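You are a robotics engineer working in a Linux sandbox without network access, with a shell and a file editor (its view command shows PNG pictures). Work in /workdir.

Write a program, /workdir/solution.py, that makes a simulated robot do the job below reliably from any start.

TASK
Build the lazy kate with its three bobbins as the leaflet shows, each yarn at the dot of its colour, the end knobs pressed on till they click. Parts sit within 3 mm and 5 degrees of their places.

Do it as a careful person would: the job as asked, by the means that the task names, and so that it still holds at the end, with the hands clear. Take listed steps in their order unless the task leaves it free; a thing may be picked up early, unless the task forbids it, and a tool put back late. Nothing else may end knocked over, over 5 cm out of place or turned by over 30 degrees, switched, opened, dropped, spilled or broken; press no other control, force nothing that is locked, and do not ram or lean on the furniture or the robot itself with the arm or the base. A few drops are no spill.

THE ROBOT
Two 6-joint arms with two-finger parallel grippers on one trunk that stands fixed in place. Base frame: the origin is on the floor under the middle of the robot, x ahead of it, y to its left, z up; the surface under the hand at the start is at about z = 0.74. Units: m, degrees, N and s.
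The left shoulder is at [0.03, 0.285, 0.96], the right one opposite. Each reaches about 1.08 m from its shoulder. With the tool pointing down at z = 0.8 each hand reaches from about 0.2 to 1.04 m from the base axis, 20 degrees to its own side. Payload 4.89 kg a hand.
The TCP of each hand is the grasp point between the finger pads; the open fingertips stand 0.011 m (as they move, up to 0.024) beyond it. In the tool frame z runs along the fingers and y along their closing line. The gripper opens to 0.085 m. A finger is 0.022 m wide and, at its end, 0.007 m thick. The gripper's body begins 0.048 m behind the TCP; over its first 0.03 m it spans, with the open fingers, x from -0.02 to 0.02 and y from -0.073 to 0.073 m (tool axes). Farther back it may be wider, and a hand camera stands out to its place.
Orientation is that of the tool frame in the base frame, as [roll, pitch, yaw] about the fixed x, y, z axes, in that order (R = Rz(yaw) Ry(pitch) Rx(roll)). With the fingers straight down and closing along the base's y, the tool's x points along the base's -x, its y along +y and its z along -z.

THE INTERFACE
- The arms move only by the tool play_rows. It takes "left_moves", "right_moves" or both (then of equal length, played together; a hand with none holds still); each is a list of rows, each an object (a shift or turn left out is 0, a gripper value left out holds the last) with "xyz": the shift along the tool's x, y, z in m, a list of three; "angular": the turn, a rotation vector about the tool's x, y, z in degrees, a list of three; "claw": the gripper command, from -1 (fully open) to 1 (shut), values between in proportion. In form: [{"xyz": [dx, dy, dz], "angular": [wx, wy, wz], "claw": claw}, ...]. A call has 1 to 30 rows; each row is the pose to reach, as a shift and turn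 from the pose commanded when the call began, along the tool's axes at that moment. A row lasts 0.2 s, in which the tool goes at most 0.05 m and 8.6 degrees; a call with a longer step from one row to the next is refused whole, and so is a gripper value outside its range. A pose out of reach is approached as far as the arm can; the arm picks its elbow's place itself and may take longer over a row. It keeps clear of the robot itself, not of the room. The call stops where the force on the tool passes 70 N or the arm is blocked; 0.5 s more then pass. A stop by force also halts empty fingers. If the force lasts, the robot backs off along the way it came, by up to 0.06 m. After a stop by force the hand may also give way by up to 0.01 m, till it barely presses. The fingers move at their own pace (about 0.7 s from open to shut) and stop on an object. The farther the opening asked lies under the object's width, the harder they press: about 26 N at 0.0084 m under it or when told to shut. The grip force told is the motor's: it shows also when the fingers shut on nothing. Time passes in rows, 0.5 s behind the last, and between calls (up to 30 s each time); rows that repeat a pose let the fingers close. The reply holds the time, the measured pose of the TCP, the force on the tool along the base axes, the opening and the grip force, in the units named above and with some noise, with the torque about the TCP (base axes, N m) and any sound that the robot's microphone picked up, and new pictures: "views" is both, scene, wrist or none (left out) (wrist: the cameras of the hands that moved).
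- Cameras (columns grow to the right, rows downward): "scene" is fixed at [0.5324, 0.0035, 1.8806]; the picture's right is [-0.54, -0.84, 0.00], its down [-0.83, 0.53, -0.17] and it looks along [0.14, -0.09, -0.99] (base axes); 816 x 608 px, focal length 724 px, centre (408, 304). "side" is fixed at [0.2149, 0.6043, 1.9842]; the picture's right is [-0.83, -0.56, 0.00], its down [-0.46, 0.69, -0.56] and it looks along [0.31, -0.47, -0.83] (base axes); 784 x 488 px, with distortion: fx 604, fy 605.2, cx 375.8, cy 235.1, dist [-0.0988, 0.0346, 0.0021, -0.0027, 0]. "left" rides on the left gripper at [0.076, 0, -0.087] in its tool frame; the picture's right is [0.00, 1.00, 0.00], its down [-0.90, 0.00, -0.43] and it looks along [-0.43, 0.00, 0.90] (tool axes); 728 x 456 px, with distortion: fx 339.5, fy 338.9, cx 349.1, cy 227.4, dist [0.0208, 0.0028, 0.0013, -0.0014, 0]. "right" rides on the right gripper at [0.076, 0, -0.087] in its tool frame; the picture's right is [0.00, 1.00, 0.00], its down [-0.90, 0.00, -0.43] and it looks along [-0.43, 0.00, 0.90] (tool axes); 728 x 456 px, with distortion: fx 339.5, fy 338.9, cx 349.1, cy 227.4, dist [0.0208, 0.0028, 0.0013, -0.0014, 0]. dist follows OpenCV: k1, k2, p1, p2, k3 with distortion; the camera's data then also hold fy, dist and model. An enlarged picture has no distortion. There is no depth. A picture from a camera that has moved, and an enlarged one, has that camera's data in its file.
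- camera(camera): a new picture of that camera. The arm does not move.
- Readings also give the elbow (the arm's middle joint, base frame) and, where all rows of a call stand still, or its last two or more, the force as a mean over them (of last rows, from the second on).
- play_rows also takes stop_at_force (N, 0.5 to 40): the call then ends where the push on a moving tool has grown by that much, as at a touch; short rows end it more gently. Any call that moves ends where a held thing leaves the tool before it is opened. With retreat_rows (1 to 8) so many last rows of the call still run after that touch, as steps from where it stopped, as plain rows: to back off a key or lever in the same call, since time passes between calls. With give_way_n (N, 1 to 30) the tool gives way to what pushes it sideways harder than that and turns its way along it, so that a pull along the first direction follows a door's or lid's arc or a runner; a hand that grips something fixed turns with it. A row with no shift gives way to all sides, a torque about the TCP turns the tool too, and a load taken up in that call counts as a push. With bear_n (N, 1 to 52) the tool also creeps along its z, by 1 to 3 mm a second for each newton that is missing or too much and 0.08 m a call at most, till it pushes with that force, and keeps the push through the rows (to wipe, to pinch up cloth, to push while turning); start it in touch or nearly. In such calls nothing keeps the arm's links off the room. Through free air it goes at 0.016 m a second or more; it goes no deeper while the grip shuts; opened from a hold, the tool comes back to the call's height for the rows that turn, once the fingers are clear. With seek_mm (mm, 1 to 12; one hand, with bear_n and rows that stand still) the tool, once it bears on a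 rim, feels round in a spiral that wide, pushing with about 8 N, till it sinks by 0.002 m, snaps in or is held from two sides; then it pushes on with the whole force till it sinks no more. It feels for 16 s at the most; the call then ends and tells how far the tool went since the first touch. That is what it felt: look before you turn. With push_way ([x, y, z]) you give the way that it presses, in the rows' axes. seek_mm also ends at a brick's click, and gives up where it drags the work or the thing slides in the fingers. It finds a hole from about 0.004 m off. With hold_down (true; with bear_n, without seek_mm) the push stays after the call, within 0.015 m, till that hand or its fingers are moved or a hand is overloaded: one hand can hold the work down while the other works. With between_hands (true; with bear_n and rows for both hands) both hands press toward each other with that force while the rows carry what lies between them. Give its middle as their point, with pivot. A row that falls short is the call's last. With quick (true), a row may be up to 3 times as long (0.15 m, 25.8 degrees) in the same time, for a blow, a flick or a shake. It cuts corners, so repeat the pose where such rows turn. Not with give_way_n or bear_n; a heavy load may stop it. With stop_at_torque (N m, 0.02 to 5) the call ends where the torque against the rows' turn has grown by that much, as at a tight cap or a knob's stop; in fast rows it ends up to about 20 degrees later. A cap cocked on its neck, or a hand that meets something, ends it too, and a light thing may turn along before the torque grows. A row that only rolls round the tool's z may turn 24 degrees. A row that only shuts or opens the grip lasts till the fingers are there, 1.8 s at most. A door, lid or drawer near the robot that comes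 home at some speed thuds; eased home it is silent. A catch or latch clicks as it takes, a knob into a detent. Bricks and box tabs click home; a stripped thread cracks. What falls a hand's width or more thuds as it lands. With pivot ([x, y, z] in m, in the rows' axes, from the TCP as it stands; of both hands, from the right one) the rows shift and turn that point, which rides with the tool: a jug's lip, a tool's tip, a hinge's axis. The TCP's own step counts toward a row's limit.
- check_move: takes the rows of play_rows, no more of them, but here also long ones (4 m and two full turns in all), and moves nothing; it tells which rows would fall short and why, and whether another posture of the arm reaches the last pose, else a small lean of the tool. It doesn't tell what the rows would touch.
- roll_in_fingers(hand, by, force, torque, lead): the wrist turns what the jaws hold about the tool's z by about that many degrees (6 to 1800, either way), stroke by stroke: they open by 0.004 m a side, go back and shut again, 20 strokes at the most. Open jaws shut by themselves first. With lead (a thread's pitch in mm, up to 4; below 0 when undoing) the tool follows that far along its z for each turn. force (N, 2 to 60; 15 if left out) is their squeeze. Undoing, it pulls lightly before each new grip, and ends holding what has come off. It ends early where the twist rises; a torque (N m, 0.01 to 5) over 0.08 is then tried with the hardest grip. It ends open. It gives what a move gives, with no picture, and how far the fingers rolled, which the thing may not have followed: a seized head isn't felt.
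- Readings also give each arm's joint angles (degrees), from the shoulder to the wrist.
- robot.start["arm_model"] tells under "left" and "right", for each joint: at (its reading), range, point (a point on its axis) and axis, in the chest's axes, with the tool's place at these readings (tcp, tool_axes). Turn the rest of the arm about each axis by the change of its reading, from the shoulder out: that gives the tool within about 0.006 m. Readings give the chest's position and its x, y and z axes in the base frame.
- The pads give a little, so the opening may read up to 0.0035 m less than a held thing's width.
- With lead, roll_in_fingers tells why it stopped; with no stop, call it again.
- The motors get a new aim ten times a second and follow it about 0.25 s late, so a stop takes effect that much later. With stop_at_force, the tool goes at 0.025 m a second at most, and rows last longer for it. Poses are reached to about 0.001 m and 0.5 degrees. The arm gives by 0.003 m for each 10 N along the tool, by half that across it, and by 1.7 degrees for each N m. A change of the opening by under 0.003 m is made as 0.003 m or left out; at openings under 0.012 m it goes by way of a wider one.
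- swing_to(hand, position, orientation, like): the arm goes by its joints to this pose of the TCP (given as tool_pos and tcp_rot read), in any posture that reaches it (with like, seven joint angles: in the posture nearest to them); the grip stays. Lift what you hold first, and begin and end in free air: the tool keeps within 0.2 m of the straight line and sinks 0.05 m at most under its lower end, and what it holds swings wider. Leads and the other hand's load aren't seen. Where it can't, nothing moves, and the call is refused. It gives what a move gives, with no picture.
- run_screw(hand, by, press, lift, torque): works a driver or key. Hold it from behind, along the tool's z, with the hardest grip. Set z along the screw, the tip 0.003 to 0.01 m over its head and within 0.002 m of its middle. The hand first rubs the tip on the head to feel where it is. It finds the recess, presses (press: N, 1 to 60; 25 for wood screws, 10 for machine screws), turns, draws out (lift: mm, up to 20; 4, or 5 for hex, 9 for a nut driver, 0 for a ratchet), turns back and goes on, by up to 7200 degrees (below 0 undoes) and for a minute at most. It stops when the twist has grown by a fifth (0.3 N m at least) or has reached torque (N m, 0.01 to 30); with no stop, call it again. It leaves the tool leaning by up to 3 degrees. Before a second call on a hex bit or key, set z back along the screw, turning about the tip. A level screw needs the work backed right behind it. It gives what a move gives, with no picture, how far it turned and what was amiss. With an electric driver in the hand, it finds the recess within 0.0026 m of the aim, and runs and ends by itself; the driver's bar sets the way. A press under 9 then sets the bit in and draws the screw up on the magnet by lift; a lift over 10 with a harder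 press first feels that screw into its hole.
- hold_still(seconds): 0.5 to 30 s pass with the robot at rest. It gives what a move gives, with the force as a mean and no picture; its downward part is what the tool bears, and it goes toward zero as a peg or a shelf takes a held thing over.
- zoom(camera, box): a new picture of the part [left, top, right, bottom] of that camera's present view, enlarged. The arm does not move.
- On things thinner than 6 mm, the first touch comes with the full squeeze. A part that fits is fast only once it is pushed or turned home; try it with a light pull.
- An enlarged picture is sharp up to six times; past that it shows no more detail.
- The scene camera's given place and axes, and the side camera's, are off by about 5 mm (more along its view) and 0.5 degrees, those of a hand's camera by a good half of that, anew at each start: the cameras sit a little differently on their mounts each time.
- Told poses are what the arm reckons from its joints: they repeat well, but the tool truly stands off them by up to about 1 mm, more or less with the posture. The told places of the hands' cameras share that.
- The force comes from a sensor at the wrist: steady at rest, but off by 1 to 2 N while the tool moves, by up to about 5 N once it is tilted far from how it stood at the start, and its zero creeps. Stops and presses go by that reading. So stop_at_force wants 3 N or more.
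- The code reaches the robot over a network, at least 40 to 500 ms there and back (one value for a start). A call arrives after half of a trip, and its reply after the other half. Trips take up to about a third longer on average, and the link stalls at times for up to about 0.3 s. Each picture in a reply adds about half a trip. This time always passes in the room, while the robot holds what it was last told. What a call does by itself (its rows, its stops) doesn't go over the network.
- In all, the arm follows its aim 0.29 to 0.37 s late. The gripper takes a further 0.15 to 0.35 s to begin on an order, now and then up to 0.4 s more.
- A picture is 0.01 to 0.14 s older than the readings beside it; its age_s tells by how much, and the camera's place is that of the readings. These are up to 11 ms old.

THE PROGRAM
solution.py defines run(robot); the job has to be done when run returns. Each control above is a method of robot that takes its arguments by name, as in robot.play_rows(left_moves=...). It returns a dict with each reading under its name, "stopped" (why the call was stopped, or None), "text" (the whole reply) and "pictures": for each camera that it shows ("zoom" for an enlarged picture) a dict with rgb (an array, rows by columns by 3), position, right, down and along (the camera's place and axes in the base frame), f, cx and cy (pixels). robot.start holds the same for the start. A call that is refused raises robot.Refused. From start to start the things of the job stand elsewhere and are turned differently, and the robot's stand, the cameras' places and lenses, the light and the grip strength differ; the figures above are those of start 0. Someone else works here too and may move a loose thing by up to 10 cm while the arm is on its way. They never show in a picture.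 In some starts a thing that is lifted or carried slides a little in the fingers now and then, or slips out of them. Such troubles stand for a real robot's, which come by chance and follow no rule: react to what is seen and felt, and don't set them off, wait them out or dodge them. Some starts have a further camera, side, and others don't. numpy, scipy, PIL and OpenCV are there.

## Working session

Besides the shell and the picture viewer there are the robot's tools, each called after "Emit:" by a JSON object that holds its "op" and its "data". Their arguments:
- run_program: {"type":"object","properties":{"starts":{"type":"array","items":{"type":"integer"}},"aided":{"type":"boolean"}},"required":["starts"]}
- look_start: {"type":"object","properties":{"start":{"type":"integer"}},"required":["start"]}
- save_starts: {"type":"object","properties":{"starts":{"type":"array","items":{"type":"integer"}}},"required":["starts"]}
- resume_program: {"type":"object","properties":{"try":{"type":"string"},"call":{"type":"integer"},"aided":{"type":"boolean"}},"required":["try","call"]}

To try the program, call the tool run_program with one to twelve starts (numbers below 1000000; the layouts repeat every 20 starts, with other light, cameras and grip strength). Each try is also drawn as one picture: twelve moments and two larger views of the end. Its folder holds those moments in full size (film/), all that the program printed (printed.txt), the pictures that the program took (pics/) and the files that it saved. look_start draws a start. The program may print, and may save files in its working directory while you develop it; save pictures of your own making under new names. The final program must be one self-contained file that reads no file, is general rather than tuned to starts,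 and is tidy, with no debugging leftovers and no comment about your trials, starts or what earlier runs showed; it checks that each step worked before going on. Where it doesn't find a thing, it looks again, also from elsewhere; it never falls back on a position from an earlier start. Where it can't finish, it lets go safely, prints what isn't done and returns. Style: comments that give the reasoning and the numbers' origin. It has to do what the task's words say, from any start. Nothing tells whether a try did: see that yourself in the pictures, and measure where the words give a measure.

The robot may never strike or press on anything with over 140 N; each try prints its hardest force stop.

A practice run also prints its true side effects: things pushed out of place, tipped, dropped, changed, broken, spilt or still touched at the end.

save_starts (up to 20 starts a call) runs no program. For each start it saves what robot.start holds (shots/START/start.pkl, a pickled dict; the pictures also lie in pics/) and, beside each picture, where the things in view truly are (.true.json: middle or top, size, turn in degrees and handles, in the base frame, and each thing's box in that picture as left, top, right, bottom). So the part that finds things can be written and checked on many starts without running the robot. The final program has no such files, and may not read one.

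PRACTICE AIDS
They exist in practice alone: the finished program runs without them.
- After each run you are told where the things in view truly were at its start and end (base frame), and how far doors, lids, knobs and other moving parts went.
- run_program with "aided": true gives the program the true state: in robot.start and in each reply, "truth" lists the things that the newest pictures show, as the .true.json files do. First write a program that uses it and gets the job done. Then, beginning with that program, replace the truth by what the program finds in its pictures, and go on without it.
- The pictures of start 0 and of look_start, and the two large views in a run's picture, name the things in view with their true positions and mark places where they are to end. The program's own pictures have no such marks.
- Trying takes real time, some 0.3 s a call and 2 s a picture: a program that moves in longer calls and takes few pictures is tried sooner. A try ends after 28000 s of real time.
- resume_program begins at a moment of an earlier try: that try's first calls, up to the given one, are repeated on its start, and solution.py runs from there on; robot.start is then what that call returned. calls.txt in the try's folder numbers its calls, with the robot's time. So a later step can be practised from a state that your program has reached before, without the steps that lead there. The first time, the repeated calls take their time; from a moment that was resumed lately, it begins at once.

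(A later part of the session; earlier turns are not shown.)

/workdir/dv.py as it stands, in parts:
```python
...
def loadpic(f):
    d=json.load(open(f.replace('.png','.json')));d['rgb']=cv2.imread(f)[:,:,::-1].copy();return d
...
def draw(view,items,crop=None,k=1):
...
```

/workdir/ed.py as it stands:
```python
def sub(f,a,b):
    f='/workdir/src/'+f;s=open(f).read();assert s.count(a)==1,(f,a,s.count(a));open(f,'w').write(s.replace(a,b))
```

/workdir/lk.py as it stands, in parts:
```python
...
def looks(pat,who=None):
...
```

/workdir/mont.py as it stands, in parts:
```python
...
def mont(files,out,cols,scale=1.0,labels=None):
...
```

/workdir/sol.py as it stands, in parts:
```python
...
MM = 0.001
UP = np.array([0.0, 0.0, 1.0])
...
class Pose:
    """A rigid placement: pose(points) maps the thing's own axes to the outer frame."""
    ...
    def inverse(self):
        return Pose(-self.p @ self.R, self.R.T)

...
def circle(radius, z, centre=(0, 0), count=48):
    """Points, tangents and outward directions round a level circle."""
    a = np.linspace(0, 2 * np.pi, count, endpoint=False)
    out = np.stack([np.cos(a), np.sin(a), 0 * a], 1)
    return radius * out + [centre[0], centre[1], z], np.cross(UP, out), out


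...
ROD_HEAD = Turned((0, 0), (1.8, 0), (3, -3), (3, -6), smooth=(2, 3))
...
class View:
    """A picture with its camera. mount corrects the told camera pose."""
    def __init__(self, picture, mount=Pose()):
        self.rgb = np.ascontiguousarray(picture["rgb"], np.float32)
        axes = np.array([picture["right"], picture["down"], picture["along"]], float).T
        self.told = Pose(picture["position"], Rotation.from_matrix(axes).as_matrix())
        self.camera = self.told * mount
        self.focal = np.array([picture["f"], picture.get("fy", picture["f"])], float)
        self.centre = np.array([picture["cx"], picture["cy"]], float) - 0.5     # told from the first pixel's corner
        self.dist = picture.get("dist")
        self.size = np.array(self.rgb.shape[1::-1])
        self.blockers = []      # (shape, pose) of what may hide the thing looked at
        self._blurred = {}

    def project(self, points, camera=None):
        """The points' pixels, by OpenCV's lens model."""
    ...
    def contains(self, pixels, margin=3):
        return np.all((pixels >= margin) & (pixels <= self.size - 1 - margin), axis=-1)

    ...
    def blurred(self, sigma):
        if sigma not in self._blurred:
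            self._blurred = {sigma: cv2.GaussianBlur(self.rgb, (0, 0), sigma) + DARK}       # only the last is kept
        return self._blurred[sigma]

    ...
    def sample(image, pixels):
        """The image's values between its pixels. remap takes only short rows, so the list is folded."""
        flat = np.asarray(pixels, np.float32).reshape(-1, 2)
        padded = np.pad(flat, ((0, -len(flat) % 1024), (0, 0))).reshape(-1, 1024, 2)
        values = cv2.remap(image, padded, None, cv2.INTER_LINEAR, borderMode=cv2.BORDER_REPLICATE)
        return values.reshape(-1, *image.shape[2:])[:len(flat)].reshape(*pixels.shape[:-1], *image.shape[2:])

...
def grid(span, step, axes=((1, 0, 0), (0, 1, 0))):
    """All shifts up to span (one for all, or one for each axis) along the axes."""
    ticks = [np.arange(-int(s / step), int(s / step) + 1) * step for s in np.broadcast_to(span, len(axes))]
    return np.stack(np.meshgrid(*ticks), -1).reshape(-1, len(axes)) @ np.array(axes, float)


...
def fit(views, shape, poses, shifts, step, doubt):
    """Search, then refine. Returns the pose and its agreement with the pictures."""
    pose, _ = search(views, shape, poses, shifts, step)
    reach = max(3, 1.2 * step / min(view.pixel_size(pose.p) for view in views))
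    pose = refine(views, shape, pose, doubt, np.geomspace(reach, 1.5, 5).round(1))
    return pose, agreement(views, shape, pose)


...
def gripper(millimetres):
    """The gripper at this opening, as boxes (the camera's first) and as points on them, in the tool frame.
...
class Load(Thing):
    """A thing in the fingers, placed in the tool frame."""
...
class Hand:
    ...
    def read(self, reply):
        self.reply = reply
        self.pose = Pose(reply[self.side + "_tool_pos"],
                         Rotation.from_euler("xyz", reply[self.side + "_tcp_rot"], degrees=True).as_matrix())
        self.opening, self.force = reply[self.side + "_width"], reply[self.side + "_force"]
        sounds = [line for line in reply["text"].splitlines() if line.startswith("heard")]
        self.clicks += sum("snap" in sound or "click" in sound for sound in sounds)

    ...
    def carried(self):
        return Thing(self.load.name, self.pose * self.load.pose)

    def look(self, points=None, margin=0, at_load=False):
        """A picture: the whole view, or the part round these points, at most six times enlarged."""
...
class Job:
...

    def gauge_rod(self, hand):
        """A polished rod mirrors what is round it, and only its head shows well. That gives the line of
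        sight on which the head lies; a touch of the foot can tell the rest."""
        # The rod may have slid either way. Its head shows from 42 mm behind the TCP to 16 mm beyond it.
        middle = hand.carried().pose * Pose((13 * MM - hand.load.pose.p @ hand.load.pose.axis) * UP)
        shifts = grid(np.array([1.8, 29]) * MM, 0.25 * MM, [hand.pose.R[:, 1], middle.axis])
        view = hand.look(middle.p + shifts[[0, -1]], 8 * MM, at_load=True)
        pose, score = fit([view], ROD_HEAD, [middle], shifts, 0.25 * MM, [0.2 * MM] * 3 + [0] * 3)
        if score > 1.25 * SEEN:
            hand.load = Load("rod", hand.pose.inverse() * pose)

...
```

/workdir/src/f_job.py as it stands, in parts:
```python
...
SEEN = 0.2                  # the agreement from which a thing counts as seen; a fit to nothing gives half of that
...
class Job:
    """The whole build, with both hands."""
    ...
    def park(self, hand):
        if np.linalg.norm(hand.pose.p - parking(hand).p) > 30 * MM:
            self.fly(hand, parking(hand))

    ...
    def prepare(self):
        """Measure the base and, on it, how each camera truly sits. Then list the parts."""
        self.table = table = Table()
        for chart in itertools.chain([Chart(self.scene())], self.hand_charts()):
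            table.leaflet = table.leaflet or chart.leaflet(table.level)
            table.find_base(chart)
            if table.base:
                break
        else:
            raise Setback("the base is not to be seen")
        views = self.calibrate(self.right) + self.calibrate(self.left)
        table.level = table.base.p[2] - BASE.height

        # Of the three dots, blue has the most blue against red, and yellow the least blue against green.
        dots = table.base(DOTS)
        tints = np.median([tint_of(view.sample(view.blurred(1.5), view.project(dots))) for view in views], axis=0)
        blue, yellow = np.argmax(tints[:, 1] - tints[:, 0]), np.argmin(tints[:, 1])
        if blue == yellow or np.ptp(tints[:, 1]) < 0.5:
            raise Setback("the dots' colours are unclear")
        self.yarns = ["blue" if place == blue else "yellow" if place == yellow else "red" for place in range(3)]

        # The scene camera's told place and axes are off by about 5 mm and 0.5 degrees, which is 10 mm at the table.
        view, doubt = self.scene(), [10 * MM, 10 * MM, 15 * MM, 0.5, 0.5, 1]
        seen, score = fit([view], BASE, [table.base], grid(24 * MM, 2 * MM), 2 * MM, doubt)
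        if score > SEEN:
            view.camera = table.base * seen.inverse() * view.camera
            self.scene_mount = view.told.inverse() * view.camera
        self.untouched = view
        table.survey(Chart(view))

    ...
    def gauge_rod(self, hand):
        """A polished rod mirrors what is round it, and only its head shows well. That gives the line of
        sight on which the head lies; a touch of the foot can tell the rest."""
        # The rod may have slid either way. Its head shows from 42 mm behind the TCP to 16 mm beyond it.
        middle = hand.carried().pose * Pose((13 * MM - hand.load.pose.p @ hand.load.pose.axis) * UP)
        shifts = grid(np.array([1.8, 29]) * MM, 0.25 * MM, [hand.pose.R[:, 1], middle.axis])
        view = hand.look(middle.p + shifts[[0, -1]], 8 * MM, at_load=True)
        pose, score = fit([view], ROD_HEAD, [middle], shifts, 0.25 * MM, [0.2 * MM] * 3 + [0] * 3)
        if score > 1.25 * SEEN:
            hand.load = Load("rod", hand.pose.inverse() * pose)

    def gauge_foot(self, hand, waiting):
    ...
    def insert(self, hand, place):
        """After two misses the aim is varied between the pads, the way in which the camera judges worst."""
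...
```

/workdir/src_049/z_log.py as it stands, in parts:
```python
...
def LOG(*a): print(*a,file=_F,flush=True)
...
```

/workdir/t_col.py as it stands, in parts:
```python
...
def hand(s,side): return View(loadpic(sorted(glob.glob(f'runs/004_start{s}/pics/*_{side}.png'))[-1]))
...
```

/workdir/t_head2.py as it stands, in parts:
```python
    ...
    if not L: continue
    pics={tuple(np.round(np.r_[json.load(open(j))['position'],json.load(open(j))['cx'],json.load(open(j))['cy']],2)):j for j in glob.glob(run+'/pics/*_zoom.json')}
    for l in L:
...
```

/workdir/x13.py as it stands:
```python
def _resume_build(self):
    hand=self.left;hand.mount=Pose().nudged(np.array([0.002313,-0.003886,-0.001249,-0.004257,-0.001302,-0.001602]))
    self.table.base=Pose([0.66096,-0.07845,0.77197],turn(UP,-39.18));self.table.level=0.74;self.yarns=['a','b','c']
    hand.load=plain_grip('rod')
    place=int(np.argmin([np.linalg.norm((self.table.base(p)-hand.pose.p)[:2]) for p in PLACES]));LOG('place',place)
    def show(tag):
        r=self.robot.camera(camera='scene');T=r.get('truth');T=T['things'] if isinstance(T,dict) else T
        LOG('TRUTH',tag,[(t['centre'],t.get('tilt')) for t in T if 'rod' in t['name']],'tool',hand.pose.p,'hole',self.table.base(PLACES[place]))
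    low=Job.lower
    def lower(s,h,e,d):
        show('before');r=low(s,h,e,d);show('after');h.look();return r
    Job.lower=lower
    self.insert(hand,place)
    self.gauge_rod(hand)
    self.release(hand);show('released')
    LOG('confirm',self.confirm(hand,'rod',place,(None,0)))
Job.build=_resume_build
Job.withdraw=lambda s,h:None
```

View /workdir/m.png

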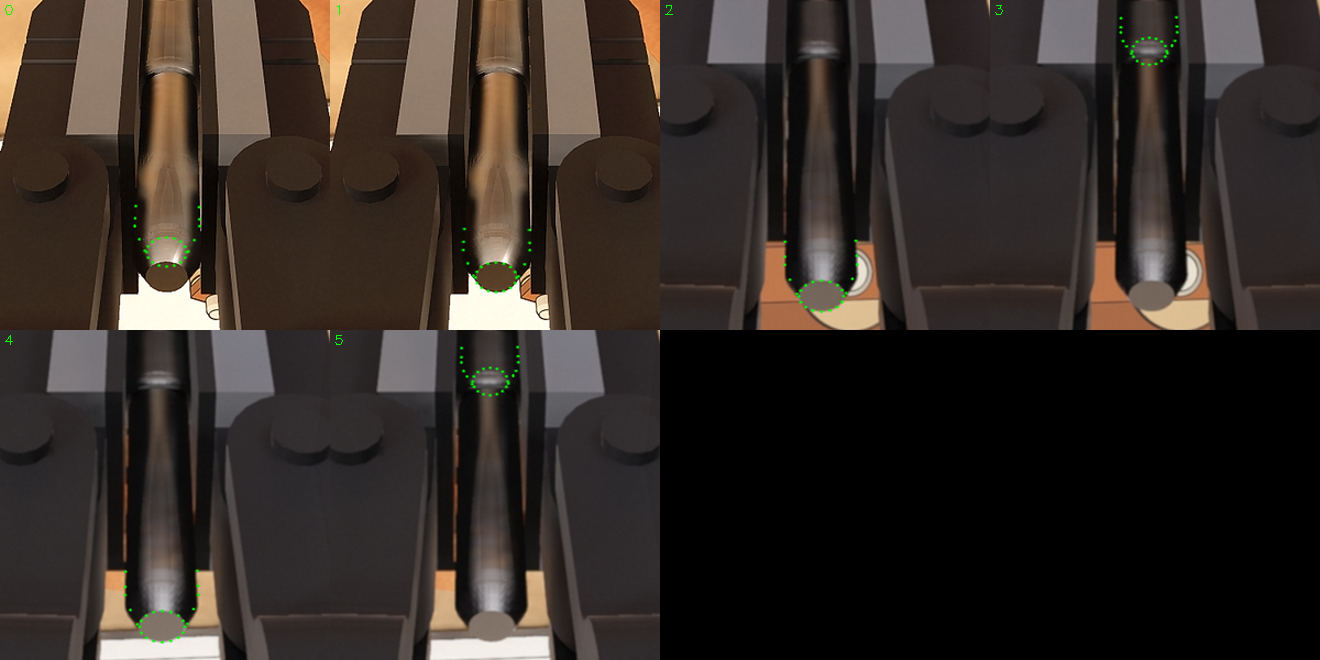

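```bash
cd /workdir && cat > t_head3.py <<'E'
from dv import *
from sol import *
import glob,sys
CASES=[]
for f in sorted(glob.glob('runs/0[2345]*/looks.pkl')):
    run=f[:-10];L=[l for l in pickle.load(open(f,'rb')) if l['who']=='gauge_rod']
    if not L: continue
    J={j:json.load(open(j)) for j in glob.glob(run+'/pics/*_zoom.json')}
    pics={tuple(np.round(np.r_[d['position'],d['cx'],d['cy']],4)):j for j,d in J.items()}
    for l in L:
        k=tuple(np.round(np.r_[l['pic']['position'],l['pic']['cx'],l['pic']['cy']],4))
        if k in pics: CASES.append((pics[k][:-4]+'png',l['pose'],l['mount'],l['load'][1:],l['opening']))
pickle.dump(CASES,open('heads.pkl','wb'))
rows=[]
for n,(f,tool,mount,load,op) in enumerate(CASES):
    tool,load=Pose(*tool),Pose(*load);v=View(loadpic(f),Pose(*mount))
    v.blockers=[(box,tool*at) for box,at in gripper(round(op/MM))[0][4:]]
    C=[]
    for c in np.arange(-10,43,6):
        m=tool*load*Pose((c*MM-load.p@load.axis)*UP)
        b,sb=fit([v],ROD_HEAD,[m],grid(np.array([1.8,3])*MM,0.25*MM,[tool.R[:,1],m.axis]),0.25*MM,[0.2*MM]*3+[0]*3)
        px=v.project(b(grid(1.0*MM,0.25*MM)))
        if not v.contains(px).all(): continue
        t=np.log(v.sample(v.blurred(1.5),px));C.append((n,(tool.inverse()(b.p)[2]*1000),sb,np.linalg.norm(t.std(0))))
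    rows+=C
R=np.array(rows);np.save('heads.npy',R);print(len(CASES))
import matplotlib;matplotlib.use('Agg');import matplotlib.pyplot as P
f,a=P.subplots(1,2,figsize=(13,6));a[0].scatter(R[:,2],R[:,3],c=R[:,1],s=6,cmap='jet');a[0].set_yscale('log');a[0].grid();a[1].scatter(R[:,1],R[:,2],c=np.log(R[:,3]),s=6,cmap='jet');P.savefig('m.png',dpi=80)
E
time python t_head3.py
```

```text
231Traceback (most recent call last):
  File "/workdir/t_head3.py", line 27, in <module>
    import matplotlib;matplotlib.use('Agg');import matplotlib.pyplot as P
    ^^^^^^^^^^^^^^^^^
ModuleNotFoundError: No module named 'matplotlib'

real	0m46.443s
user	0m44.508s
sys	0m2.119s
```

```bash
cd /workdir && cat > t_head4.py <<'E'
import numpy as np,cv2
R=np.load('heads.npy');R=R[R[:,3]>0]
M=np.full((600,900,3),255,np.uint8)
X=lambda s:int(60+s*1300);Y=lambda u:int(560-(np.log10(u)+2.7)*220)
for s in np.arange(0,.65,.1): cv2.line(M,(X(s),0),(X(s),600),(220,220,220));cv2.putText(M,f'{s:.1f}',(X(s),590),0,.45,(0,0,0))
for u in (.003,.01,.02,.03,.05,.1,.3): cv2.line(M,(0,Y(u)),(900,Y(u)),(220,220,220));cv2.putText(M,f'{u}',(2,Y(u)),0,.45,(0,0,0))
for n,z,s,u in R:
    c=cv2.applyColorMap(np.uint8([[np.clip((z+45)*4.3,0,255)]]),cv2.COLORMAP_JET)[0,0].tolist();cv2.circle(M,(X(s),Y(u)),2,c,-1)
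cv2.imwrite('m.png',M)
E
python t_head4.py
```

```text
(no output)
```

View /workdir/m.png

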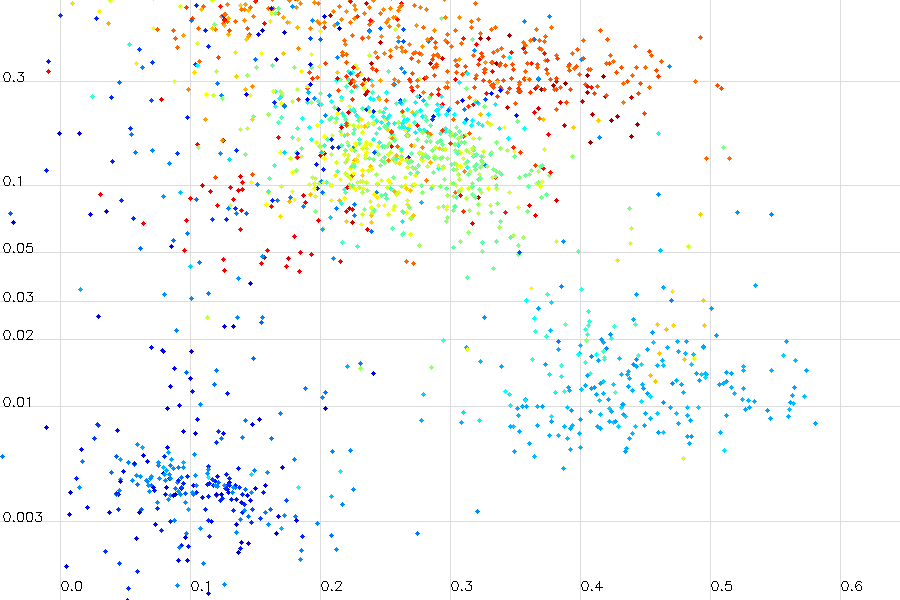

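```bash
cd /workdir && python - <<'E'
from ed import sub
sub('f_job.py','''        middle = hand.carried().pose * Pose((13 * MM - hand.load.pose.p @ hand.load.pose.axis) * UP)
        shifts = grid(np.array([1.8, 29]) * MM, 0.25 * MM, [hand.pose.R[:, 1], middle.axis])
        view = hand.look(middle.p + shifts[[0, -1]], 8 * MM, at_load=True)
        pose, score = fit([view], ROD_HEAD, [middle], shifts, 0.25 * MM, [0.2 * MM] * 3 + [0] * 3)
''','''        held, out = hand.carried().pose, hand.load.pose.p @ hand.load.pose.axis
        guesses = [held * Pose((behind * MM - out) * UP) for behind in range(-13, 40, 4)]
        view = hand.look([guess.p for guess in guesses], 10 * MM, at_load=True)
        shifts = grid(np.array([1.8, 3]) * MM, 0.25 * MM, [hand.pose.R[:, 1], held.axis])

        def fitted(guess):
            """Gleams on the shaft and the shoulder fit the outline too, but only the flat end is of one even colour."""
            pose, score = fit([view], ROD_HEAD, [guess], shifts, 0.25 * MM, [0.2 * MM] * 3 + [0] * 3)
            end = view.sample(view.blurred(1.5), view.project(pose(grid(MM, MM / 4))))
            return pose, score - 2 * np.linalg.norm(np.log(end).std(axis=0))

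        pose, score = max(map(fitted, guesses), key=lambda found: found[1])
''')
E
python build.py final && cp solution.py cand.py && cp sol_049_final.py solution.py && awk 'length>120' cand.py | wc -l
cat > t_head5.py <<'E'
from dv import *
import sol
from sol import *
from mont import mont
CASES=pickle.load(open('heads.pkl','rb'));ims=[];S=[]
for f,tool,mount,load,op in CASES:
    tool,load=Pose(*tool),Pose(*load);d=loadpic(f);v=View(d,Pose(*mount))
    v.blockers=[(box,tool*at) for box,at in gripper(round(op/MM))[0][4:]];held=tool*load
    a,sa=fit([v],ROD_HEAD,[held],grid(np.array([1.8,22])*MM,0.25*MM,[tool.R[:,1],held.axis]),0.25*MM,[0.2*MM]*3+[0]*3)
    s=0.86;d2=dict(d);d2['rgb']=cv2.resize(d['rgb'],None,fx=s,fy=s,interpolation=cv2.INTER_AREA);sx=d2['rgb'].shape[1]/d['rgb'].shape[1];sy=d2['rgb'].shape[0]/d['rgb'].shape[0]
    d2.update(f=d['f']*sx,fy=d.get('fy',d['f'])*sy,cx=d['cx']*sx,cy=d['cy']*sy);w=View(d2,Pose(*mount));w.blockers=v.blockers
    C=[]
    for behind in range(-13,40,4):
        g=held*Pose((behind*MM-load.p@load.axis)*UP)
        p,sc=fit([w],ROD_HEAD,[g],grid(np.array([1.8,3])*MM,0.25*MM,[tool.R[:,1],held.axis]),0.25*MM,[0.2*MM]*3+[0]*3)
        end=w.sample(w.blurred(1.5),w.project(p(grid(MM,MM/4))));C.append((sc-2*np.linalg.norm(np.log(end).std(axis=0)),p))
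    sb,b=max(C,key=lambda c:c[0]);s2=max(s for s,p in C if np.linalg.norm(p.p-b.p)>2*MM);S.append((sb,s2))
    e=(b.p-a.p)@tool.R*1000
    if abs(e).max()>0.5 or sb<0.27 or sb-s2<0.06:
        print(len(ims),f[5:],f'old {sa:.2f} new {sb:.2f} second {s2:.2f}',e.round(1),(tool.inverse()(b.p)*1000).round(1))
        u=v.project(b.p).astype(int);im=np.pad(draw(v,[(ROD_HEAD,b)]),((100,100),(0,0),(0,0)));ims.append(im[u[1]:u[1]+200,u[0]-100:u[0]+100])
S=np.array(S);print(np.percentile(S[:,0],[0,5,50]),np.percentile(S[:,1],[50,95,100]));mont(ims,'m.png',6,1.1)
E
time python t_head5.py
```

```text
0
0 023_start163/pics/097_zoom.png old 0.46 new 0.27 second 0.22 [ 0.1 -0.  -2.8] [  7.2  -0.1 -24.9]
1 030_start204/pics/050_zoom.png old 0.32 new 0.24 second 0.17 [ 0.1  0.  -0.1] [  0.2   1.1 -27.4]
2 030_start207/pics/067_zoom.png old 0.28 new 0.25 second 0.13 [ 0. -0.  0.] [  0.5  -1.1 -27.5]
3 032_start235/pics/070_zoom.png old 0.39 new 0.36 second 0.33 [-0.1 -0.   0.2] [ -0.2   1.2 -26.5]
4 033_start256/pics/082_zoom.png old 0.42 new 0.41 second 0.05 [ 0.  -0.1  0.8] [-0.8 -0.7 -5.3]
5 033_start256/pics/104_zoom.png old 0.36 new 0.27 second 0.08 [ 0.  0. -0.] [ 0.9 -0.6 -7.7]
6 053_start379/pics/052_zoom.png old 0.28 new 0.42 second 0.26 [ 0.  -0.6 10.1] [ 0.  -0.6 -4.2]
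[0.2409 0.2979 0.3937] [0.1312 0.2427 0.3269]
real	1m0.886s
user	1m0.720s
sys	0m0.612s
```

View /workdir/m.png

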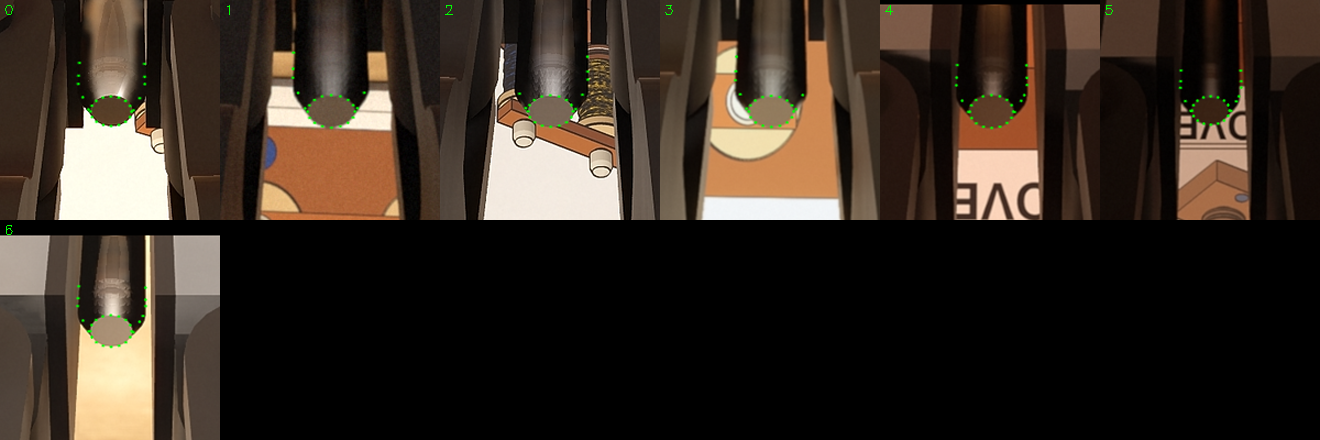

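```bash
cd /workdir && python - <<'E'
from ed import sub
sub('f_job.py','''        if score > 1.25 * SEEN:
            hand.load = Load("rod", hand.pose.inverse() * pose)
''','''        if score > SEEN:
            hand.load = Load("rod", hand.pose.inverse() * pose)
''')
s=open('x13.py').read()
s=s.replace("    self.insert(hand,place)\n","""    real=Job.gauge_rod
    def false(s,h):
        real(s,h);Job.gauge_rod=real;h.load=Load('rod',Pose([0.005,0,-0.0355],h.load.pose.R));LOG('FORCED false length')
    Job.gauge_rod=false
    try: self.insert(hand,place)
    except Setback as e:
        LOG('!!',e);show('setback');self.park(hand);self.insert(hand,place)
""")
open('x14.py','w').write(s)
E
python build.py src/z_log.py x14.py
```

```text
(no output)
```

Emit:
{"op": "resume_program", "data": {"try": "052_start379", "call": 34, "aided": true}}

```text
start 379: the program crashed; ended at 90 s after 5 calls; force stops 0; side effects: kate rod is still touched; picture: runs/054_start379/film.png
truly, at the start (base frame, m): lazy kate base middle [0.657, -0.083, 0.756], turned -39.0 degrees; steel rod middle [0.601, 0.147, 0.822], turned -88.0 degrees; brake washer middle [0.614, 0.199, 0.772], turned -88.0 degrees; grooved whorl middle [0.573, -0.278, 0.759], turned -90.0 degrees; wound core middle [0.747, -0.365, 0.787], turned -90.0 degrees; bobbin flange middle [0.676, -0.285, 0.757], turned -163.0 degrees; steel rod middle [0.656, 0.15, 0.822], turned -88.0 degrees; brake washer middle [0.684, 0.202, 0.772], turned -88.0 degrees; grooved whorl middle [0.573, -0.365, 0.759], turned -90.0 degrees; wound core middle [0.781, -0.484, 0.787], turned 138.0 degrees; bobbin flange middle [0.66, -0.365, 0.757], turned -90.0 degrees; steel rod middle [0.711, 0.152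, 0.822], turned -88.0 degrees; brake washer middle [0.754, 0.205, 0.772], turned -88.0 degrees; grooved whorl middle [0.523, -0.466, 0.757], turned 144.0 degrees; wound core middle [0.747, -0.278, 0.787], turned -90.0 degrees; bobbin flange middle [0.66, -0.452, 0.757], turned -90.0 degrees
truly, at the end (base frame, m): lazy kate base middle [0.657, -0.083, 0.756], turned -39.0 degrees; steel rod middle [0.587, -0.019, 0.88], turned -79.0 degrees; brake washer middle [0.614, 0.199, 0.772], turned -88.0 degrees; grooved whorl middle [0.573, -0.278, 0.759], turned -90.0 degrees; wound core middle [0.747, -0.365, 0.787], turned -90.0 degrees; bobbin flange middle [0.676, -0.285, 0.757], turned -163.0 degrees; steel rod middle [0.656, 0.15, 0.822], turned -88.0 degrees; brake washer middle [0.684, 0.202, 0.772], turned -88.0 degrees; grooved whorl middle [0.573, -0.365, 0.759], turned -90.0 degrees; wound core middle [0.781, -0.484, 0.787], turned 138.0 degrees; bobbin flange middle [0.66, -0.365, 0.757], turned -90.0 degrees; steel rod middle [0.711, 0.152, 0.822], turned -88.0 degrees; brake washer middle [0.754, 0.205, 0.772], turned -88.0 degrees; grooved whorl middle [0.523, -0.466, 0.757], turned 144.0 degrees; wound core middle [0.747, -0.278, 0.787], turned -90.0 degrees; bobbin flange middle [0.66, -0.452, 0.757], turned -90.0 degrees
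Traceback (most recent call last):
  File "solution.py", line 1925, in run
    try: _run(_Spy(robot))
         ~~~~^^^^^^^^^^^^^
  File "solution.py", line 1852, in run
    job.build()
    ~~~~~~~~~^^
  File "solution.py", line 1959, in _resume_build
    try: self.insert(hand,place)
         ~~~~~~~~~~~^^^^^^^^^^^^
  File "solution.py", line 1747, in insert
    if means(hand, place, yaw, probe):
       ~~~~~^^^^^^^^^^^^^^^^^^^^^^^^^
  File "solution.py", line 1684, in plant
    self.gauge_rod(hand)
    ~~~~~~~~~~~~~~^^^^^^
  File "solution.py", line 1957, in false
    real(s,h);Job.gauge_rod=real;h.load=Load('rod',Pose([0.005,0,-0.0355],h.load.pose.R));LOG('FORCED false length')
    ~~~~^^^^^
  File "solution.py", line 1880, in g
    try: r=f(self,*a)
           ~^^^^^^^^^
  File "solution.py", line 1616, in gauge_rod
    pose, score = max(map(fitted, guesses), key=lambda found: found[1])
                  ~~~^^^^^^^^^^^^^^^^^^^^^^^^^^^^^^^^^^^^^^^^^^^^^^^^^^
  File "solution.py", line 1612, in fitted
    pose, score = fit([view], ROD_HEAD, [guess], shifts, 0.25 * MM, [0.2 * MM] * 3 + [0] * 3)
                  ~~~^^^^^^^^^^^^^^^^^^^^^^^^^^^^^^^^^^^^^^^^^^^^^^^^^^^^^^^^^^^^^^^^^^^^^^^^
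  File "solution.py", line 1874, in fit
    if sys._getframe(1).f_code.co_name!='fitted' or sys._getframe(1).f_locals['odds']>0.88: LOG('    fit',sys._getframe(1).f_code.co_name,f'{s:.2f}',p.p,'d',((p.p-g.p)*1000).round(1),'lean',np.degrees(p.axis[:2]).round(1),f'n{len(poses)} {time.process_time()-t0:.1f}s')
                                                    ~~~~~~~~~~~~~~~~~~~~~~~~~^^^^^^^^
KeyError: "local variable ''odds'' is not defined"
```

```bash
cd /workdir && cp sol_049_final.py solution.py && grep -v "fit gauge_rod" runs/054_start379/log.txt | cut -c1-250
```

```text
RSS [['VmHWM:', '102428'], ['VmRSS:', '98552']]
place 0
   l 88.7 fly [ 0.5873 -0.0184  0.9509] e [-0.1 -0.7 -0.3] [0.2 0.  0. ] F [0.1, -0.6, -0.1] w 0.0081 {'opening': None} 
    look gauge_rod call 2
    TRUTH steel rod d [ 0.2 -0.1 22.6] tilt 1
!! gauge_rod Traceback (most recent call last):
  File "solution.py", line 1880, in g
    try: r=f(self,*a)
           ~^^^^^^^^^
  File "solution.py", line 1616, in gauge_rod
    pose, score = max(map(fitted, guesses), key=lambda found: found[1])
                  ~~~^^^^^^^^^^^^^^^^^^^^^^^^^^^^^^^^^^^^^^^^^^^^^^^^^^
  File "solution.py", line 1612, in fitted
    pose, score = fit([view], ROD_HEAD, [guess], shifts, 0.25 * MM, [0.2 * MM] * 3 + [0] * 3)
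                  ~~~^^^^^^^^^^^^^^^^^^^^^^^^^^^^^^^^^^^^^^^^^^^^^^^^^^^^^^^^^^^^^^^^^^^^^^^^
  File "solution.py", line 1874, in fit
    if sys._getframe(1).f_code.co_name!='fitted' or sys._getframe(1).f_locals['odds']>0.88: LOG('    fit',sys._getframe(1).f_code.co_name,f'{s:.2f}',p.p,'d',((p.p-g.p)*1000).round(1),'lean',np.degrees(p.axis[:2]).round(1),f'n{len(poses)} {time.proces
                                                    ~~~~~~~~~~~~~~~~~~~~~~~~~^^^^^^^^
KeyError: "local variable ''odds'' is not defined"

Traceback (most recent call last):
  File "solution.py", line 1925, in run
    try: _run(_Spy(robot))
         ~~~~^^^^^^^^^^^^^
  File "solution.py", line 1852, in run
    job.build()
    ~~~~~~~~~^^
  File "solution.py", line 1959, in _resume_build
    try: self.insert(hand,place)
         ~~~~~~~~~~~^^^^^^^^^^^^
  File "solution.py", line 1747, in insert
    if means(hand, place, yaw, probe):
       ~~~~~^^^^^^^^^^^^^^^^^^^^^^^^^
  File "solution.py", line 1684, in plant
    self.gauge_rod(hand)
    ~~~~~~~~~~~~~~^^^^^^
  File "solution.py", line 1957, in false
    real(s,h);Job.gauge_rod=real;h.load=Load('rod',Pose([0.005,0,-0.0355],h.load.pose.R));LOG('FORCED false length')
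    ~~~~^^^^^
  File "solution.py", line 1880, in g
    try: r=f(self,*a)
           ~^^^^^^^^^
  File "solution.py", line 1616, in gauge_rod
    pose, score = max(map(fitted, guesses), key=lambda found: found[1])
                  ~~~^^^^^^^^^^^^^^^^^^^^^^^^^^^^^^^^^^^^^^^^^^^^^^^^^^
  File "solution.py", line 1612, in fitted
    pose, score = fit([view], ROD_HEAD, [guess], shifts, 0.25 * MM, [0.2 * MM] * 3 + [0] * 3)
                  ~~~^^^^^^^^^^^^^^^^^^^^^^^^^^^^^^^^^^^^^^^^^^^^^^^^^^^^^^^^^^^^^^^^^^^^^^^^
  File "solution.py", line 1874, in fit
    if sys._getframe(1).f_code.co_name!='fitted' or sys._getframe(1).f_locals['odds']>0.88: LOG('    fit',sys._getframe(1).f_code.co_name,f'{s:.2f}',p.p,'d',((p.p-g.p)*1000).round(1),'lean',np.degrees(p.axis[:2]).round(1),f'n{len(poses)} {time.proces
                                                    ~~~~~~~~~~~~~~~~~~~~~~~~~^^^^^^^^
KeyError: "local variable ''odds'' is not defined"

RSS [['VmHWM:', '128732'], ['VmRSS:', '128732']] CPU 0.385708818
```

```bash
cd /workdir && sed -i "s/sys._getframe(1).f_locals\['odds'\]>0.88/sys._getframe(1).f_locals.get('odds',int(s>0.3))>0.88/" src/z_log.py && python build.py src/z_log.py x14.py
```

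```text
(no output)
```

Emit:
{"op": "resume_program", "data": {"try": "052_start379", "call": 34, "aided": true}}

```text
start 379: the program ran to its end; ended at 193 s after 75 calls; force stops 0; side effects: none; picture: runs/055_start379/film.png
truly, at the start (base frame, m): lazy kate base middle [0.657, -0.083, 0.756], turned -39.0 degrees; steel rod middle [0.601, 0.147, 0.822], turned -88.0 degrees; brake washer middle [0.614, 0.199, 0.772], turned -88.0 degrees; grooved whorl middle [0.573, -0.278, 0.759], turned -90.0 degrees; wound core middle [0.747, -0.365, 0.787], turned -90.0 degrees; bobbin flange middle [0.676, -0.285, 0.757], turned -163.0 degrees; steel rod middle [0.656, 0.15, 0.822], turned -88.0 degrees; brake washer middle [0.684, 0.202, 0.772], turned -88.0 degrees; grooved whorl middle [0.573, -0.365, 0.759], turned -90.0 degrees; wound core middle [0.781, -0.484, 0.787], turned 138.0 degrees; bobbin flange middle [0.66, -0.365, 0.757], turned -90.0 degrees; steel rod middle [0.711, 0.152, 0.822], turned -88.0 degrees; brake washer middle [0.754, 0.205, 0.772], turned -88.0 degrees; grooved whorl middle [0.523, -0.466, 0.757], turned 144.0 degrees; wound core middle [0.747, -0.278, 0.787], turned -90.0 degrees; bobbin flange middle [0.66, -0.452, 0.757], turned -90.0 degrees
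truly, at the end (base frame, m): lazy kate base middle [0.657, -0.083, 0.756], turned -39.0 degrees; steel rod middle [0.587, -0.018, 0.827], turned -79.0 degrees; brake washer middle [0.614, 0.199, 0.772], turned -88.0 degrees; grooved whorl middle [0.573, -0.278, 0.759], turned -90.0 degrees; wound core middle [0.747, -0.365, 0.787], turned -90.0 degrees; bobbin flange middle [0.676, -0.285, 0.757], turned -163.0 degrees; steel rod middle [0.656, 0.15, 0.822], turned -88.0 degrees; brake washer middle [0.684, 0.202, 0.772], turned -88.0 degrees; grooved whorl middle [0.573, -0.365, 0.759], turned -90.0 degrees; wound core middle [0.781, -0.484, 0.787], turned 138.0 degrees; bobbin flange middle [0.66, -0.365, 0.757], turned -90.0 degrees; steel rod middle [0.711, 0.152, 0.822], turned -88.0 degrees; brake washer middle [0.754, 0.205, 0.772], turned -88.0 degrees; grooved whorl middle [0.523, -0.466, 0.757], turned 144.0 degrees; wound core middle [0.747, -0.278, 0.787], turned -90.0 degrees; bobbin flange middle [0.66, -0.452, 0.757], turned -90.0 degrees
Not done: rod at the b dot, rod at the c dot, washer at the a dot, washer at the b dot, washer at the c dot, whorl at the a dot, whorl at the b dot, whorl at the c dot, a core at the a dot, b core at the b dot, c core at the c dot, flange at the a dot, flange at the b dot, flange at the c dot, bar at the b dot, knob at the a dot, knob at the b dot, knob at the c dot, click at the a dot, click at the b dot, click at the c dot
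```

```bash
cd /workdir && cp sol_049_final.py solution.py && cut -c1-220 runs/055_start379/log.txt
```

```text
RSS [['VmHWM:', '102376'], ['VmRSS:', '98564']]
place 0
   l 88.7 fly [ 0.5873 -0.0184  0.9509] e [-0.  -0.8 -0.1] [0.2 0.  0. ] F [0.1, -1.0, 0.0] w 0.0081 {'opening': None} 
    look gauge_rod call 2
    TRUTH steel rod d [ 0.3 -0.  22.8] tilt 1
    fit fitted 0.46 [ 0.5873 -0.0196  0.9553] d [-0.  -0.4  1.5] lean [ 0.  -0.2] n1 0.0s
    fit fitted 0.46 [ 0.5873 -0.0196  0.9553] d [-0.  -0.3 -2.5] lean [ 0.  -0.2] n1 0.0s
    gauge_rod [ 0.  -0.4 -4.5]
FORCED false length
    look sight_base call 3
    fit sight_base 0.62 [ 0.6612 -0.0783  0.772 ] d [0.2 0.1 0. ] lean [ 0. -0.] n3 0.0s
   l 92.3 poise [ 0.5925 -0.0183  0.9005] e [ 1.6 -0.7  7.5] [ 0.2 -0.4  0. ] F [0.5, 0.4, 15.1] w 0.0081  
!! the rod touched down too soon
TRUTH setback [([0.593, -0.018, 0.849], 2), ([0.656, 0.15, 0.822], 0), ([0.711, 0.152, 0.822], 0)] tool [ 0.5941 -0.019   0.908 ] hole [ 0.5875 -0.0183  0.772 ]
   l 97.9 fly [0.62 0.45 1.08] e [-1.5  1.  -5.1] [-0.3  0.2 -0. ] F [0.3, -0.3, -0.7] w 0.0081 {'opening': None} 
   l 102.1 fly [ 0.5925 -0.0183  0.9435] e [ 0.2  0.5 -1.9] [-0.2 -0.1 -0. ] F [-0.1, 0.1, 0.0] w 0.0081 {'opening': None} 
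    look gauge_rod call 8
    TRUTH steel rod d [-3.2  0.  19.1] tilt 2
    fit fitted 0.31 [ 0.5877 -0.0184  0.9328] d [-0.  -0.5  0.2] lean [-0.1  0.2] n1 0.0s
    gauge_rod [  5.    0.  -35.5]
    look sight_base call 9
    fit sight_base 0.61 [ 0.6608 -0.0783  0.772 ] d [-0.4 -0.   0. ] lean [ 0. -0.] n3 0.0s
   l 105.7 poise [ 0.5921 -0.0183  0.9005] e [ 0.1  0.1 -1.1] [-0.1  0.  -0. ] F [-0.3, 0.0, -0.2] w 0.0081  
TRUTH before [([0.59, -0.018, 0.84], 3), ([0.656, 0.15, 0.822], 0), ([0.711, 0.152, 0.822], 0)] tool [ 0.5922 -0.0182  0.8994] hole [ 0.5871 -0.0183  0.772 ]
   l 108.9 lower [ 0.5921 -0.0183  0.8511] e [ 0.3  0.1 38.5] [-0.2 -0.1 -0. ] F [-0.5, 0.8, -1.2] w 0.0081 {'stop_at_force': 7} ["stopped in row 8 (left hand): the force on the tool changed by as much as was asked; the 
    lower depth -1.1 of 38.0 off [-0.5  0.3]
TRUTH after [([0.59, -0.018, 0.831], 3), ([0.656, 0.15, 0.822], 0), ([0.711, 0.152, 0.822], 0)] tool [ 0.5924 -0.0182  0.8896] hole [ 0.5871 -0.0183  0.772 ]
    look lower call 14
   l 112.2 plant [ 0.5924 -0.0182  0.9296] e [0.4 0.  0.6] [0.  0.1 0. ] F [-0.2, -0.1, -0.7] w 0.0081  
   l 113.8 gauge_foot [ 0.5926 -0.0321  0.9427] e [ 0.1 -0.4  0.2] [ 0.1  0.4 -0. ] F [0.1, 0.1, -1.3] w 0.0081  
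    look gauge_foot call 17
    TRUTH steel rod d [-1.2  0.5 17.3] tilt 3
   l 116.1 gauge_foot [ 0.5926 -0.0041  0.9427] e [ 0.3 -0.3  0.1] [ 0.3 -0.1  0.4] F [0.0, -0.2, -0.9] w 0.0081  
    look gauge_foot call 19
    TRUTH steel rod d [-1.4  0.2 17.2] tilt 3
    gauge_foot [  3.4   0.  -34.4] foot [ 11.2   0.  117.4]
   l 120.2 fly [ 0.5923 -0.0183  0.9448] e [-0.6 -0.4  0.5] [0.3 0.1 0.2] F [0.2, -0.3, -0.7] w 0.0081 {'opening': None} 
    look gauge_rod call 21
    TRUTH steel rod d [-5.7  0.4 18.8] tilt 0
    fit fitted 0.43 [ 0.5865 -0.0188  0.965 ] d [-0.  -0.   0.7] lean [ 0.1 -0.3] n1 0.0s
    fit fitted 0.41 [ 0.5865 -0.0188  0.9653] d [-0.  0. -3.] lean [ 0.1 -0.3] n1 0.0s
    gauge_rod [  4.2  -0.  -20. ]
    look sight_base call 22
    fit sight_base 0.62 [ 0.6608 -0.0785  0.772 ] d [ 0.1 -0.1  0. ] lean [ 0. -0.] n3 0.0s
   l 123.9 poise [ 0.5924 -0.0185  0.9163] e [ 0.4 -0.3  0.2] [-0.3 -0.2  0.2] F [0.1, 0.1, 0.1] w 0.0081  
   l 125.4 line_up [ 0.5923 -0.0184  0.9143] e [-0.2  0.5  0.1] [ 0.   0.1 -0.1] F [0.3, -0.3, -0.8] w 0.0081  
   l 127.0 line_up [ 0.5924 -0.0186  0.9124] e [ 0.1 -0.1  0.1] [ 0.1  0.1 -0.2] F [0.1, 0.1, -0.1] w 0.0081  
TRUTH before [([0.593, -0.019, 0.852], 0), ([0.656, 0.15, 0.822], 0), ([0.711, 0.152, 0.822], 0)] tool [ 0.5925 -0.0187  0.9125] hole [ 0.5872 -0.0185  0.772 ]
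   l 129.7 lower [ 0.5924 -0.0186  0.8662] e [ 0.8 -0.4 42.7] [ 0.  -0.1 -0.1] F [0.8, 0.0, 1.0] w 0.0081 {'stop_at_force': 7} ["stopped in row 5 (left hand): the force on the tool changed by as much as was asked; the co
    lower depth -4.6 of 38.0 off [-1.   0.3]
TRUTH after [([0.594, -0.019, 0.849], 0), ([0.656, 0.15, 0.822], 0), ([0.711, 0.152, 0.822], 0)] tool [ 0.5932 -0.019   0.9089] hole [ 0.5872 -0.0185  0.772 ]
    look lower call 29
   l 132.9 plant [ 0.5932 -0.019   0.9489] e [-0.3  0.1 -0.1] [ 0.   0.2 -0. ] F [0.0, 0.2, -1.3] w 0.0081  
   l 134.4 gauge_foot [ 0.5921 -0.0325  0.945 ] e [-0.3  0.7 -0.3] [-0.   0.1  0.2] F [0.3, 0.0, -0.7] w 0.0081  
    look gauge_foot call 32
    TRUTH steel rod d [-0.1 -0.3 -0.2] tilt 0
   l 136.7 gauge_foot [ 0.592  -0.0045  0.945 ] e [-0.2 -0.3  0.3] [-0.   0.1  0.2] F [0.2, -0.7, -0.8] w 0.0081  
    look gauge_foot call 34
    TRUTH steel rod d [-0.1 -0.3 -0.6] tilt 0
    gauge_foot [ -1.1  -0.  -15. ] foot [  6.1  -0.6 136.8]
   l 140.8 fly [ 0.5868 -0.0184  0.9639] e [-0.   0.  -0.1] [-0.  -0.2 -0.2] F [0.6, 0.5, -0.1] w 0.0081 {'opening': None} 
    look gauge_rod call 36
    TRUTH steel rod d [-0.7  0.5 -0.1] tilt 0
    fit fitted 0.42 [ 0.5872 -0.0188  0.9485] d [ 0.  -0.3 -2.3] lean [-0.2  0. ] n1 0.0s
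    fit fitted 0.40 [ 0.5872 -0.0187  0.978 ] d [ 0.1 -0.3  3.2] lean [-0.2  0. ] n1 0.0s
    fit fitted 0.39 [ 0.5871 -0.0187  0.9782] d [-0.  -0.3 -0.6] lean [-0.2  0. ] n1 0.0s
    gauge_rod [ -1.2  -0.3 -14.1]
    look sight_base call 37
    fit sight_base 0.62 [ 0.661  -0.0785  0.772 ] d [0.1 0.  0. ] lean [ 0. -0.] n3 0.1s
   l 144.4 poise [ 0.5898 -0.0181  0.9218] e [0.1 0.5 0.1] [-0.  -0.1 -0.2] F [0.1, 0.8, -0.5] w 0.0081  
TRUTH before [([0.591, -0.018, 0.86], 0), ([0.656, 0.15, 0.822], 0), ([0.711, 0.152, 0.822], 0)] tool [ 0.5899 -0.0176  0.9219] hole [ 0.5873 -0.0185  0.772 ]
   l 147.8 lower [ 0.5898 -0.0179  0.8717] e [ 0.4 -0.2 38.4] [-0.1 -0.2 -0. ] F [0.9, -0.5, 0.1] w 0.0081 {'stop_at_force': 7} ["stopped in row 9 (left hand): the force on the tool changed by as much as was asked; the c
    lower depth -0.3 of 38.0 off [-0.9  0.3]
TRUTH after [([0.591, -0.018, 0.849], 1), ([0.656, 0.15, 0.822], 0), ([0.711, 0.152, 0.822], 0)] tool [ 0.5902 -0.0181  0.9101] hole [ 0.5873 -0.0185  0.772 ]
    look lower call 42
   l 151.1 plant [ 0.5902 -0.0181  0.9501] e [ 0.   0.  -0.2] [0.1 0.1 0. ] F [0.3, -0.3, -1.3] w 0.0081  
   l 152.5 gauge_foot [ 0.5868 -0.0324  0.9638] e [-0.6  0.8 -0.1] [-0. -0. -0.] F [0.2, 0.6, -0.7] w 0.0081  
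    look gauge_foot call 45
    TRUTH steel rod d [ 0.1  1.  -0.4] tilt 1
   l 154.8 gauge_foot [ 0.5868 -0.0044  0.9639] e [-0.3 -0.3 -0. ] [-0. -0. -0.] F [0.7, -0.3, -0.6] w 0.0081  
    look gauge_foot call 47
    TRUTH steel rod d [ 0.4  1.1 -1.2] tilt 1
    gauge_foot [ -1.5  -0.3 -13.8] foot [  6.3  -0.3 138. ]
   l 158.8 fly [ 0.5865 -0.0182  0.9651] e [ 0.2 -0.3 -0.3] [0.2 0.2 0.2] F [-0.3, 0.1, -0.2] w 0.0081 {'opening': None} 
    look gauge_rod call 49
    TRUTH steel rod d [ 0.2  0.6 -1.3] tilt 1
    fit fitted 0.40 [ 0.5874 -0.0187  0.9501] d [-0.   0.  -1.7] lean [ 0.2 -0.2] n1 0.0s
    fit fitted 0.41 [ 0.5876 -0.0187  0.9789] d [0.1 0.1 3.1] lean [ 0.2 -0.2] n1 0.0s
    fit fitted 0.41 [ 0.5875 -0.0187  0.979 ] d [-0.   0.1 -0.8] lean [ 0.2 -0.2] n1 0.0s
    gauge_rod [ -1.6  -0.2 -14. ]
    look sight_base call 50
    fit sight_base 0.62 [ 0.6609 -0.0783  0.772 ] d [-0.   0.2  0. ] lean [ 0. -0.] n3 0.0s
   l 162.6 poise [ 0.5834 -0.0181  0.9219] e [ 0.1 -0.7  0.1] [0.2 0.2 0.2] F [-0.1, 0.4, 0.0] w 0.0081  
TRUTH before [([0.584, -0.018, 0.861], 1), ([0.656, 0.15, 0.822], 0), ([0.711, 0.152, 0.822], 0)] tool [ 0.5835 -0.0188  0.922 ] hole [ 0.5873 -0.0183  0.772 ]
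   l 166.0 lower [ 0.5835 -0.0184  0.8718] e [ 0.8 -0.7 38.4] [0.1 0.  0.1] F [0.9, 0.5, 0.9] w 0.0081 {'stop_at_force': 7} ["stopped in row 9 (left hand): the force on the tool changed by as much as was asked; the comma
    lower depth -0.3 of 38.0 off [-0.5  0.5]
TRUTH after [([0.584, -0.019, 0.849], 1), ([0.656, 0.15, 0.822], 0), ([0.711, 0.152, 0.822], 0)] tool [ 0.5843 -0.0191  0.9102] hole [ 0.5873 -0.0183  0.772 ]
    look lower call 55
   l 169.5 plant [ 0.5843 -0.0191  0.9502] e [-0.6  1.2  0. ] [-0.   0.1  0. ] F [0.7, 0.0, -1.6] w 0.0081  
   l 171.0 gauge_foot [ 0.5866 -0.0323  0.965 ] e [-0.8  0.6  0.2] [-0.4 -0.3  0.1] F [0.3, 0.7, -1.0] w 0.0081  
    look gauge_foot call 58
    TRUTH steel rod d [ 1.1  0.2 -1.1] tilt 1
   l 173.2 gauge_foot [ 0.5866 -0.0043  0.965 ] e [-0.1  0.3 -0.6] [0.2 0.1 0.1] F [0.4, -0.3, -0.9] w 0.0081  
    look gauge_foot call 60
    TRUTH steel rod d [ 0.4 -0.1 -0.9] tilt 1
    gauge_foot [ -1.9  -0.2 -13.7] foot [  7.4  -0.5 138. ]
   l 177.0 fly [ 0.5862 -0.0181  0.9652] e [-0.2 -0.1  0.4] [-0.1  0.  -0.3] F [0.6, 0.4, 0.1] w 0.0081 {'opening': None} 
    look gauge_rod call 62
    TRUTH steel rod d [ 0.   0.5 -0.6] tilt 0
    fit fitted 0.39 [ 0.5871 -0.019   0.9496] d [-0.  -0.5 -3. ] lean [0.  0.1] n1 0.0s
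    fit fitted 0.45 [ 0.587  -0.0186  0.9792] d [-0.1 -0.2  2.6] lean [0.  0.1] n1 0.0s
    fit fitted 0.45 [ 0.587  -0.0186  0.9792] d [-0.1 -0.2 -1.4] lean [0.  0.1] n1 0.0s
    gauge_rod [ -1.8  -0.4 -13.5]
    look sight_base call 63
    fit sight_base 0.63 [ 0.6607 -0.0786  0.772 ] d [-0.2 -0.3  0. ] lean [ 0. -0.] n3 0.0s
   l 180.8 poise [ 0.5861 -0.0181  0.9224] e [ 0.  -0.2  0.1] [-0.1  0.  -0.3] F [0.3, -0.4, -0.5] w 0.0081  
TRUTH before [([0.587, -0.018, 0.861], 0), ([0.656, 0.15, 0.822], 0), ([0.711, 0.152, 0.822], 0)] tool [ 0.5861 -0.0183  0.9225] hole [ 0.587  -0.0186  0.772 ]
   l 186.2 lower [ 0.5861 -0.0182  0.8723] e [-0.2 -0.4 15.7] [-0.1 -0.1 -0.2] F [0.5, 0.9, 0.6] w 0.0081 {'stop_at_force': 7} ["stopped in row 19 (left hand): the force on the tool changed by as much as was asked; the c
    lower depth 22.4 of 38.0 off [-0.1  0.7]
TRUTH after [([0.587, -0.018, 0.827], 0), ([0.656, 0.15, 0.822], 0), ([0.711, 0.152, 0.822], 0)] tool [ 0.5859 -0.0186  0.888 ] hole [ 0.587  -0.0186  0.772 ]
    look lower call 68
    look gauge_rod call 69
    TRUTH steel rod d [-0.1  1.2 -1.4] tilt 0
    fit fitted 0.44 [ 0.5869 -0.0188  0.872 ] d [ 0.   0.2 -3. ] lean [-0.1  0.1] n1 0.0s
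    fit fitted 0.30 [ 0.5869 -0.0188  0.8975] d [0.  0.2 2.5] lean [-0.1  0.1] n1 0.0s
    fit fitted 0.43 [ 0.5868 -0.0188  0.9019] d [-0.1  0.2  2.9] lean [-0.1  0.1] n1 0.0s
    fit fitted 0.43 [ 0.5868 -0.0188  0.9019] d [-0.1  0.2 -1.1] lean [-0.1  0.1] n1 0.0s
    gauge_rod [ -1.8  -0.2 -13.8]
   l 191.2 release [ 0.5859 -0.0186  0.9537] e [ 0.4  1.  -0.3] [0.  0.1 0.5] F [0.3, 0.5, -0.9] w 0.02 {'opening': np.float64(0.02)} 
TRUTH released [([0.587, -0.018, 0.827], 0), ([0.656, 0.15, 0.822], 0), ([0.711, 0.152, 0.822], 0)] tool [ 0.5863 -0.0176  0.9534] hole [ 0.587  -0.0186  0.772 ]
    look confirm call 72
    fit confirm 0.45 [ 0.5877 -0.0183  0.9011] d [ 0.6  0.3 -1.9] lean [-0.1  0. ] n1 0.0s
confirm True
RSS [['VmHWM:', '137072'], ['VmRSS:', '114176']] CPU 3.378678347
```

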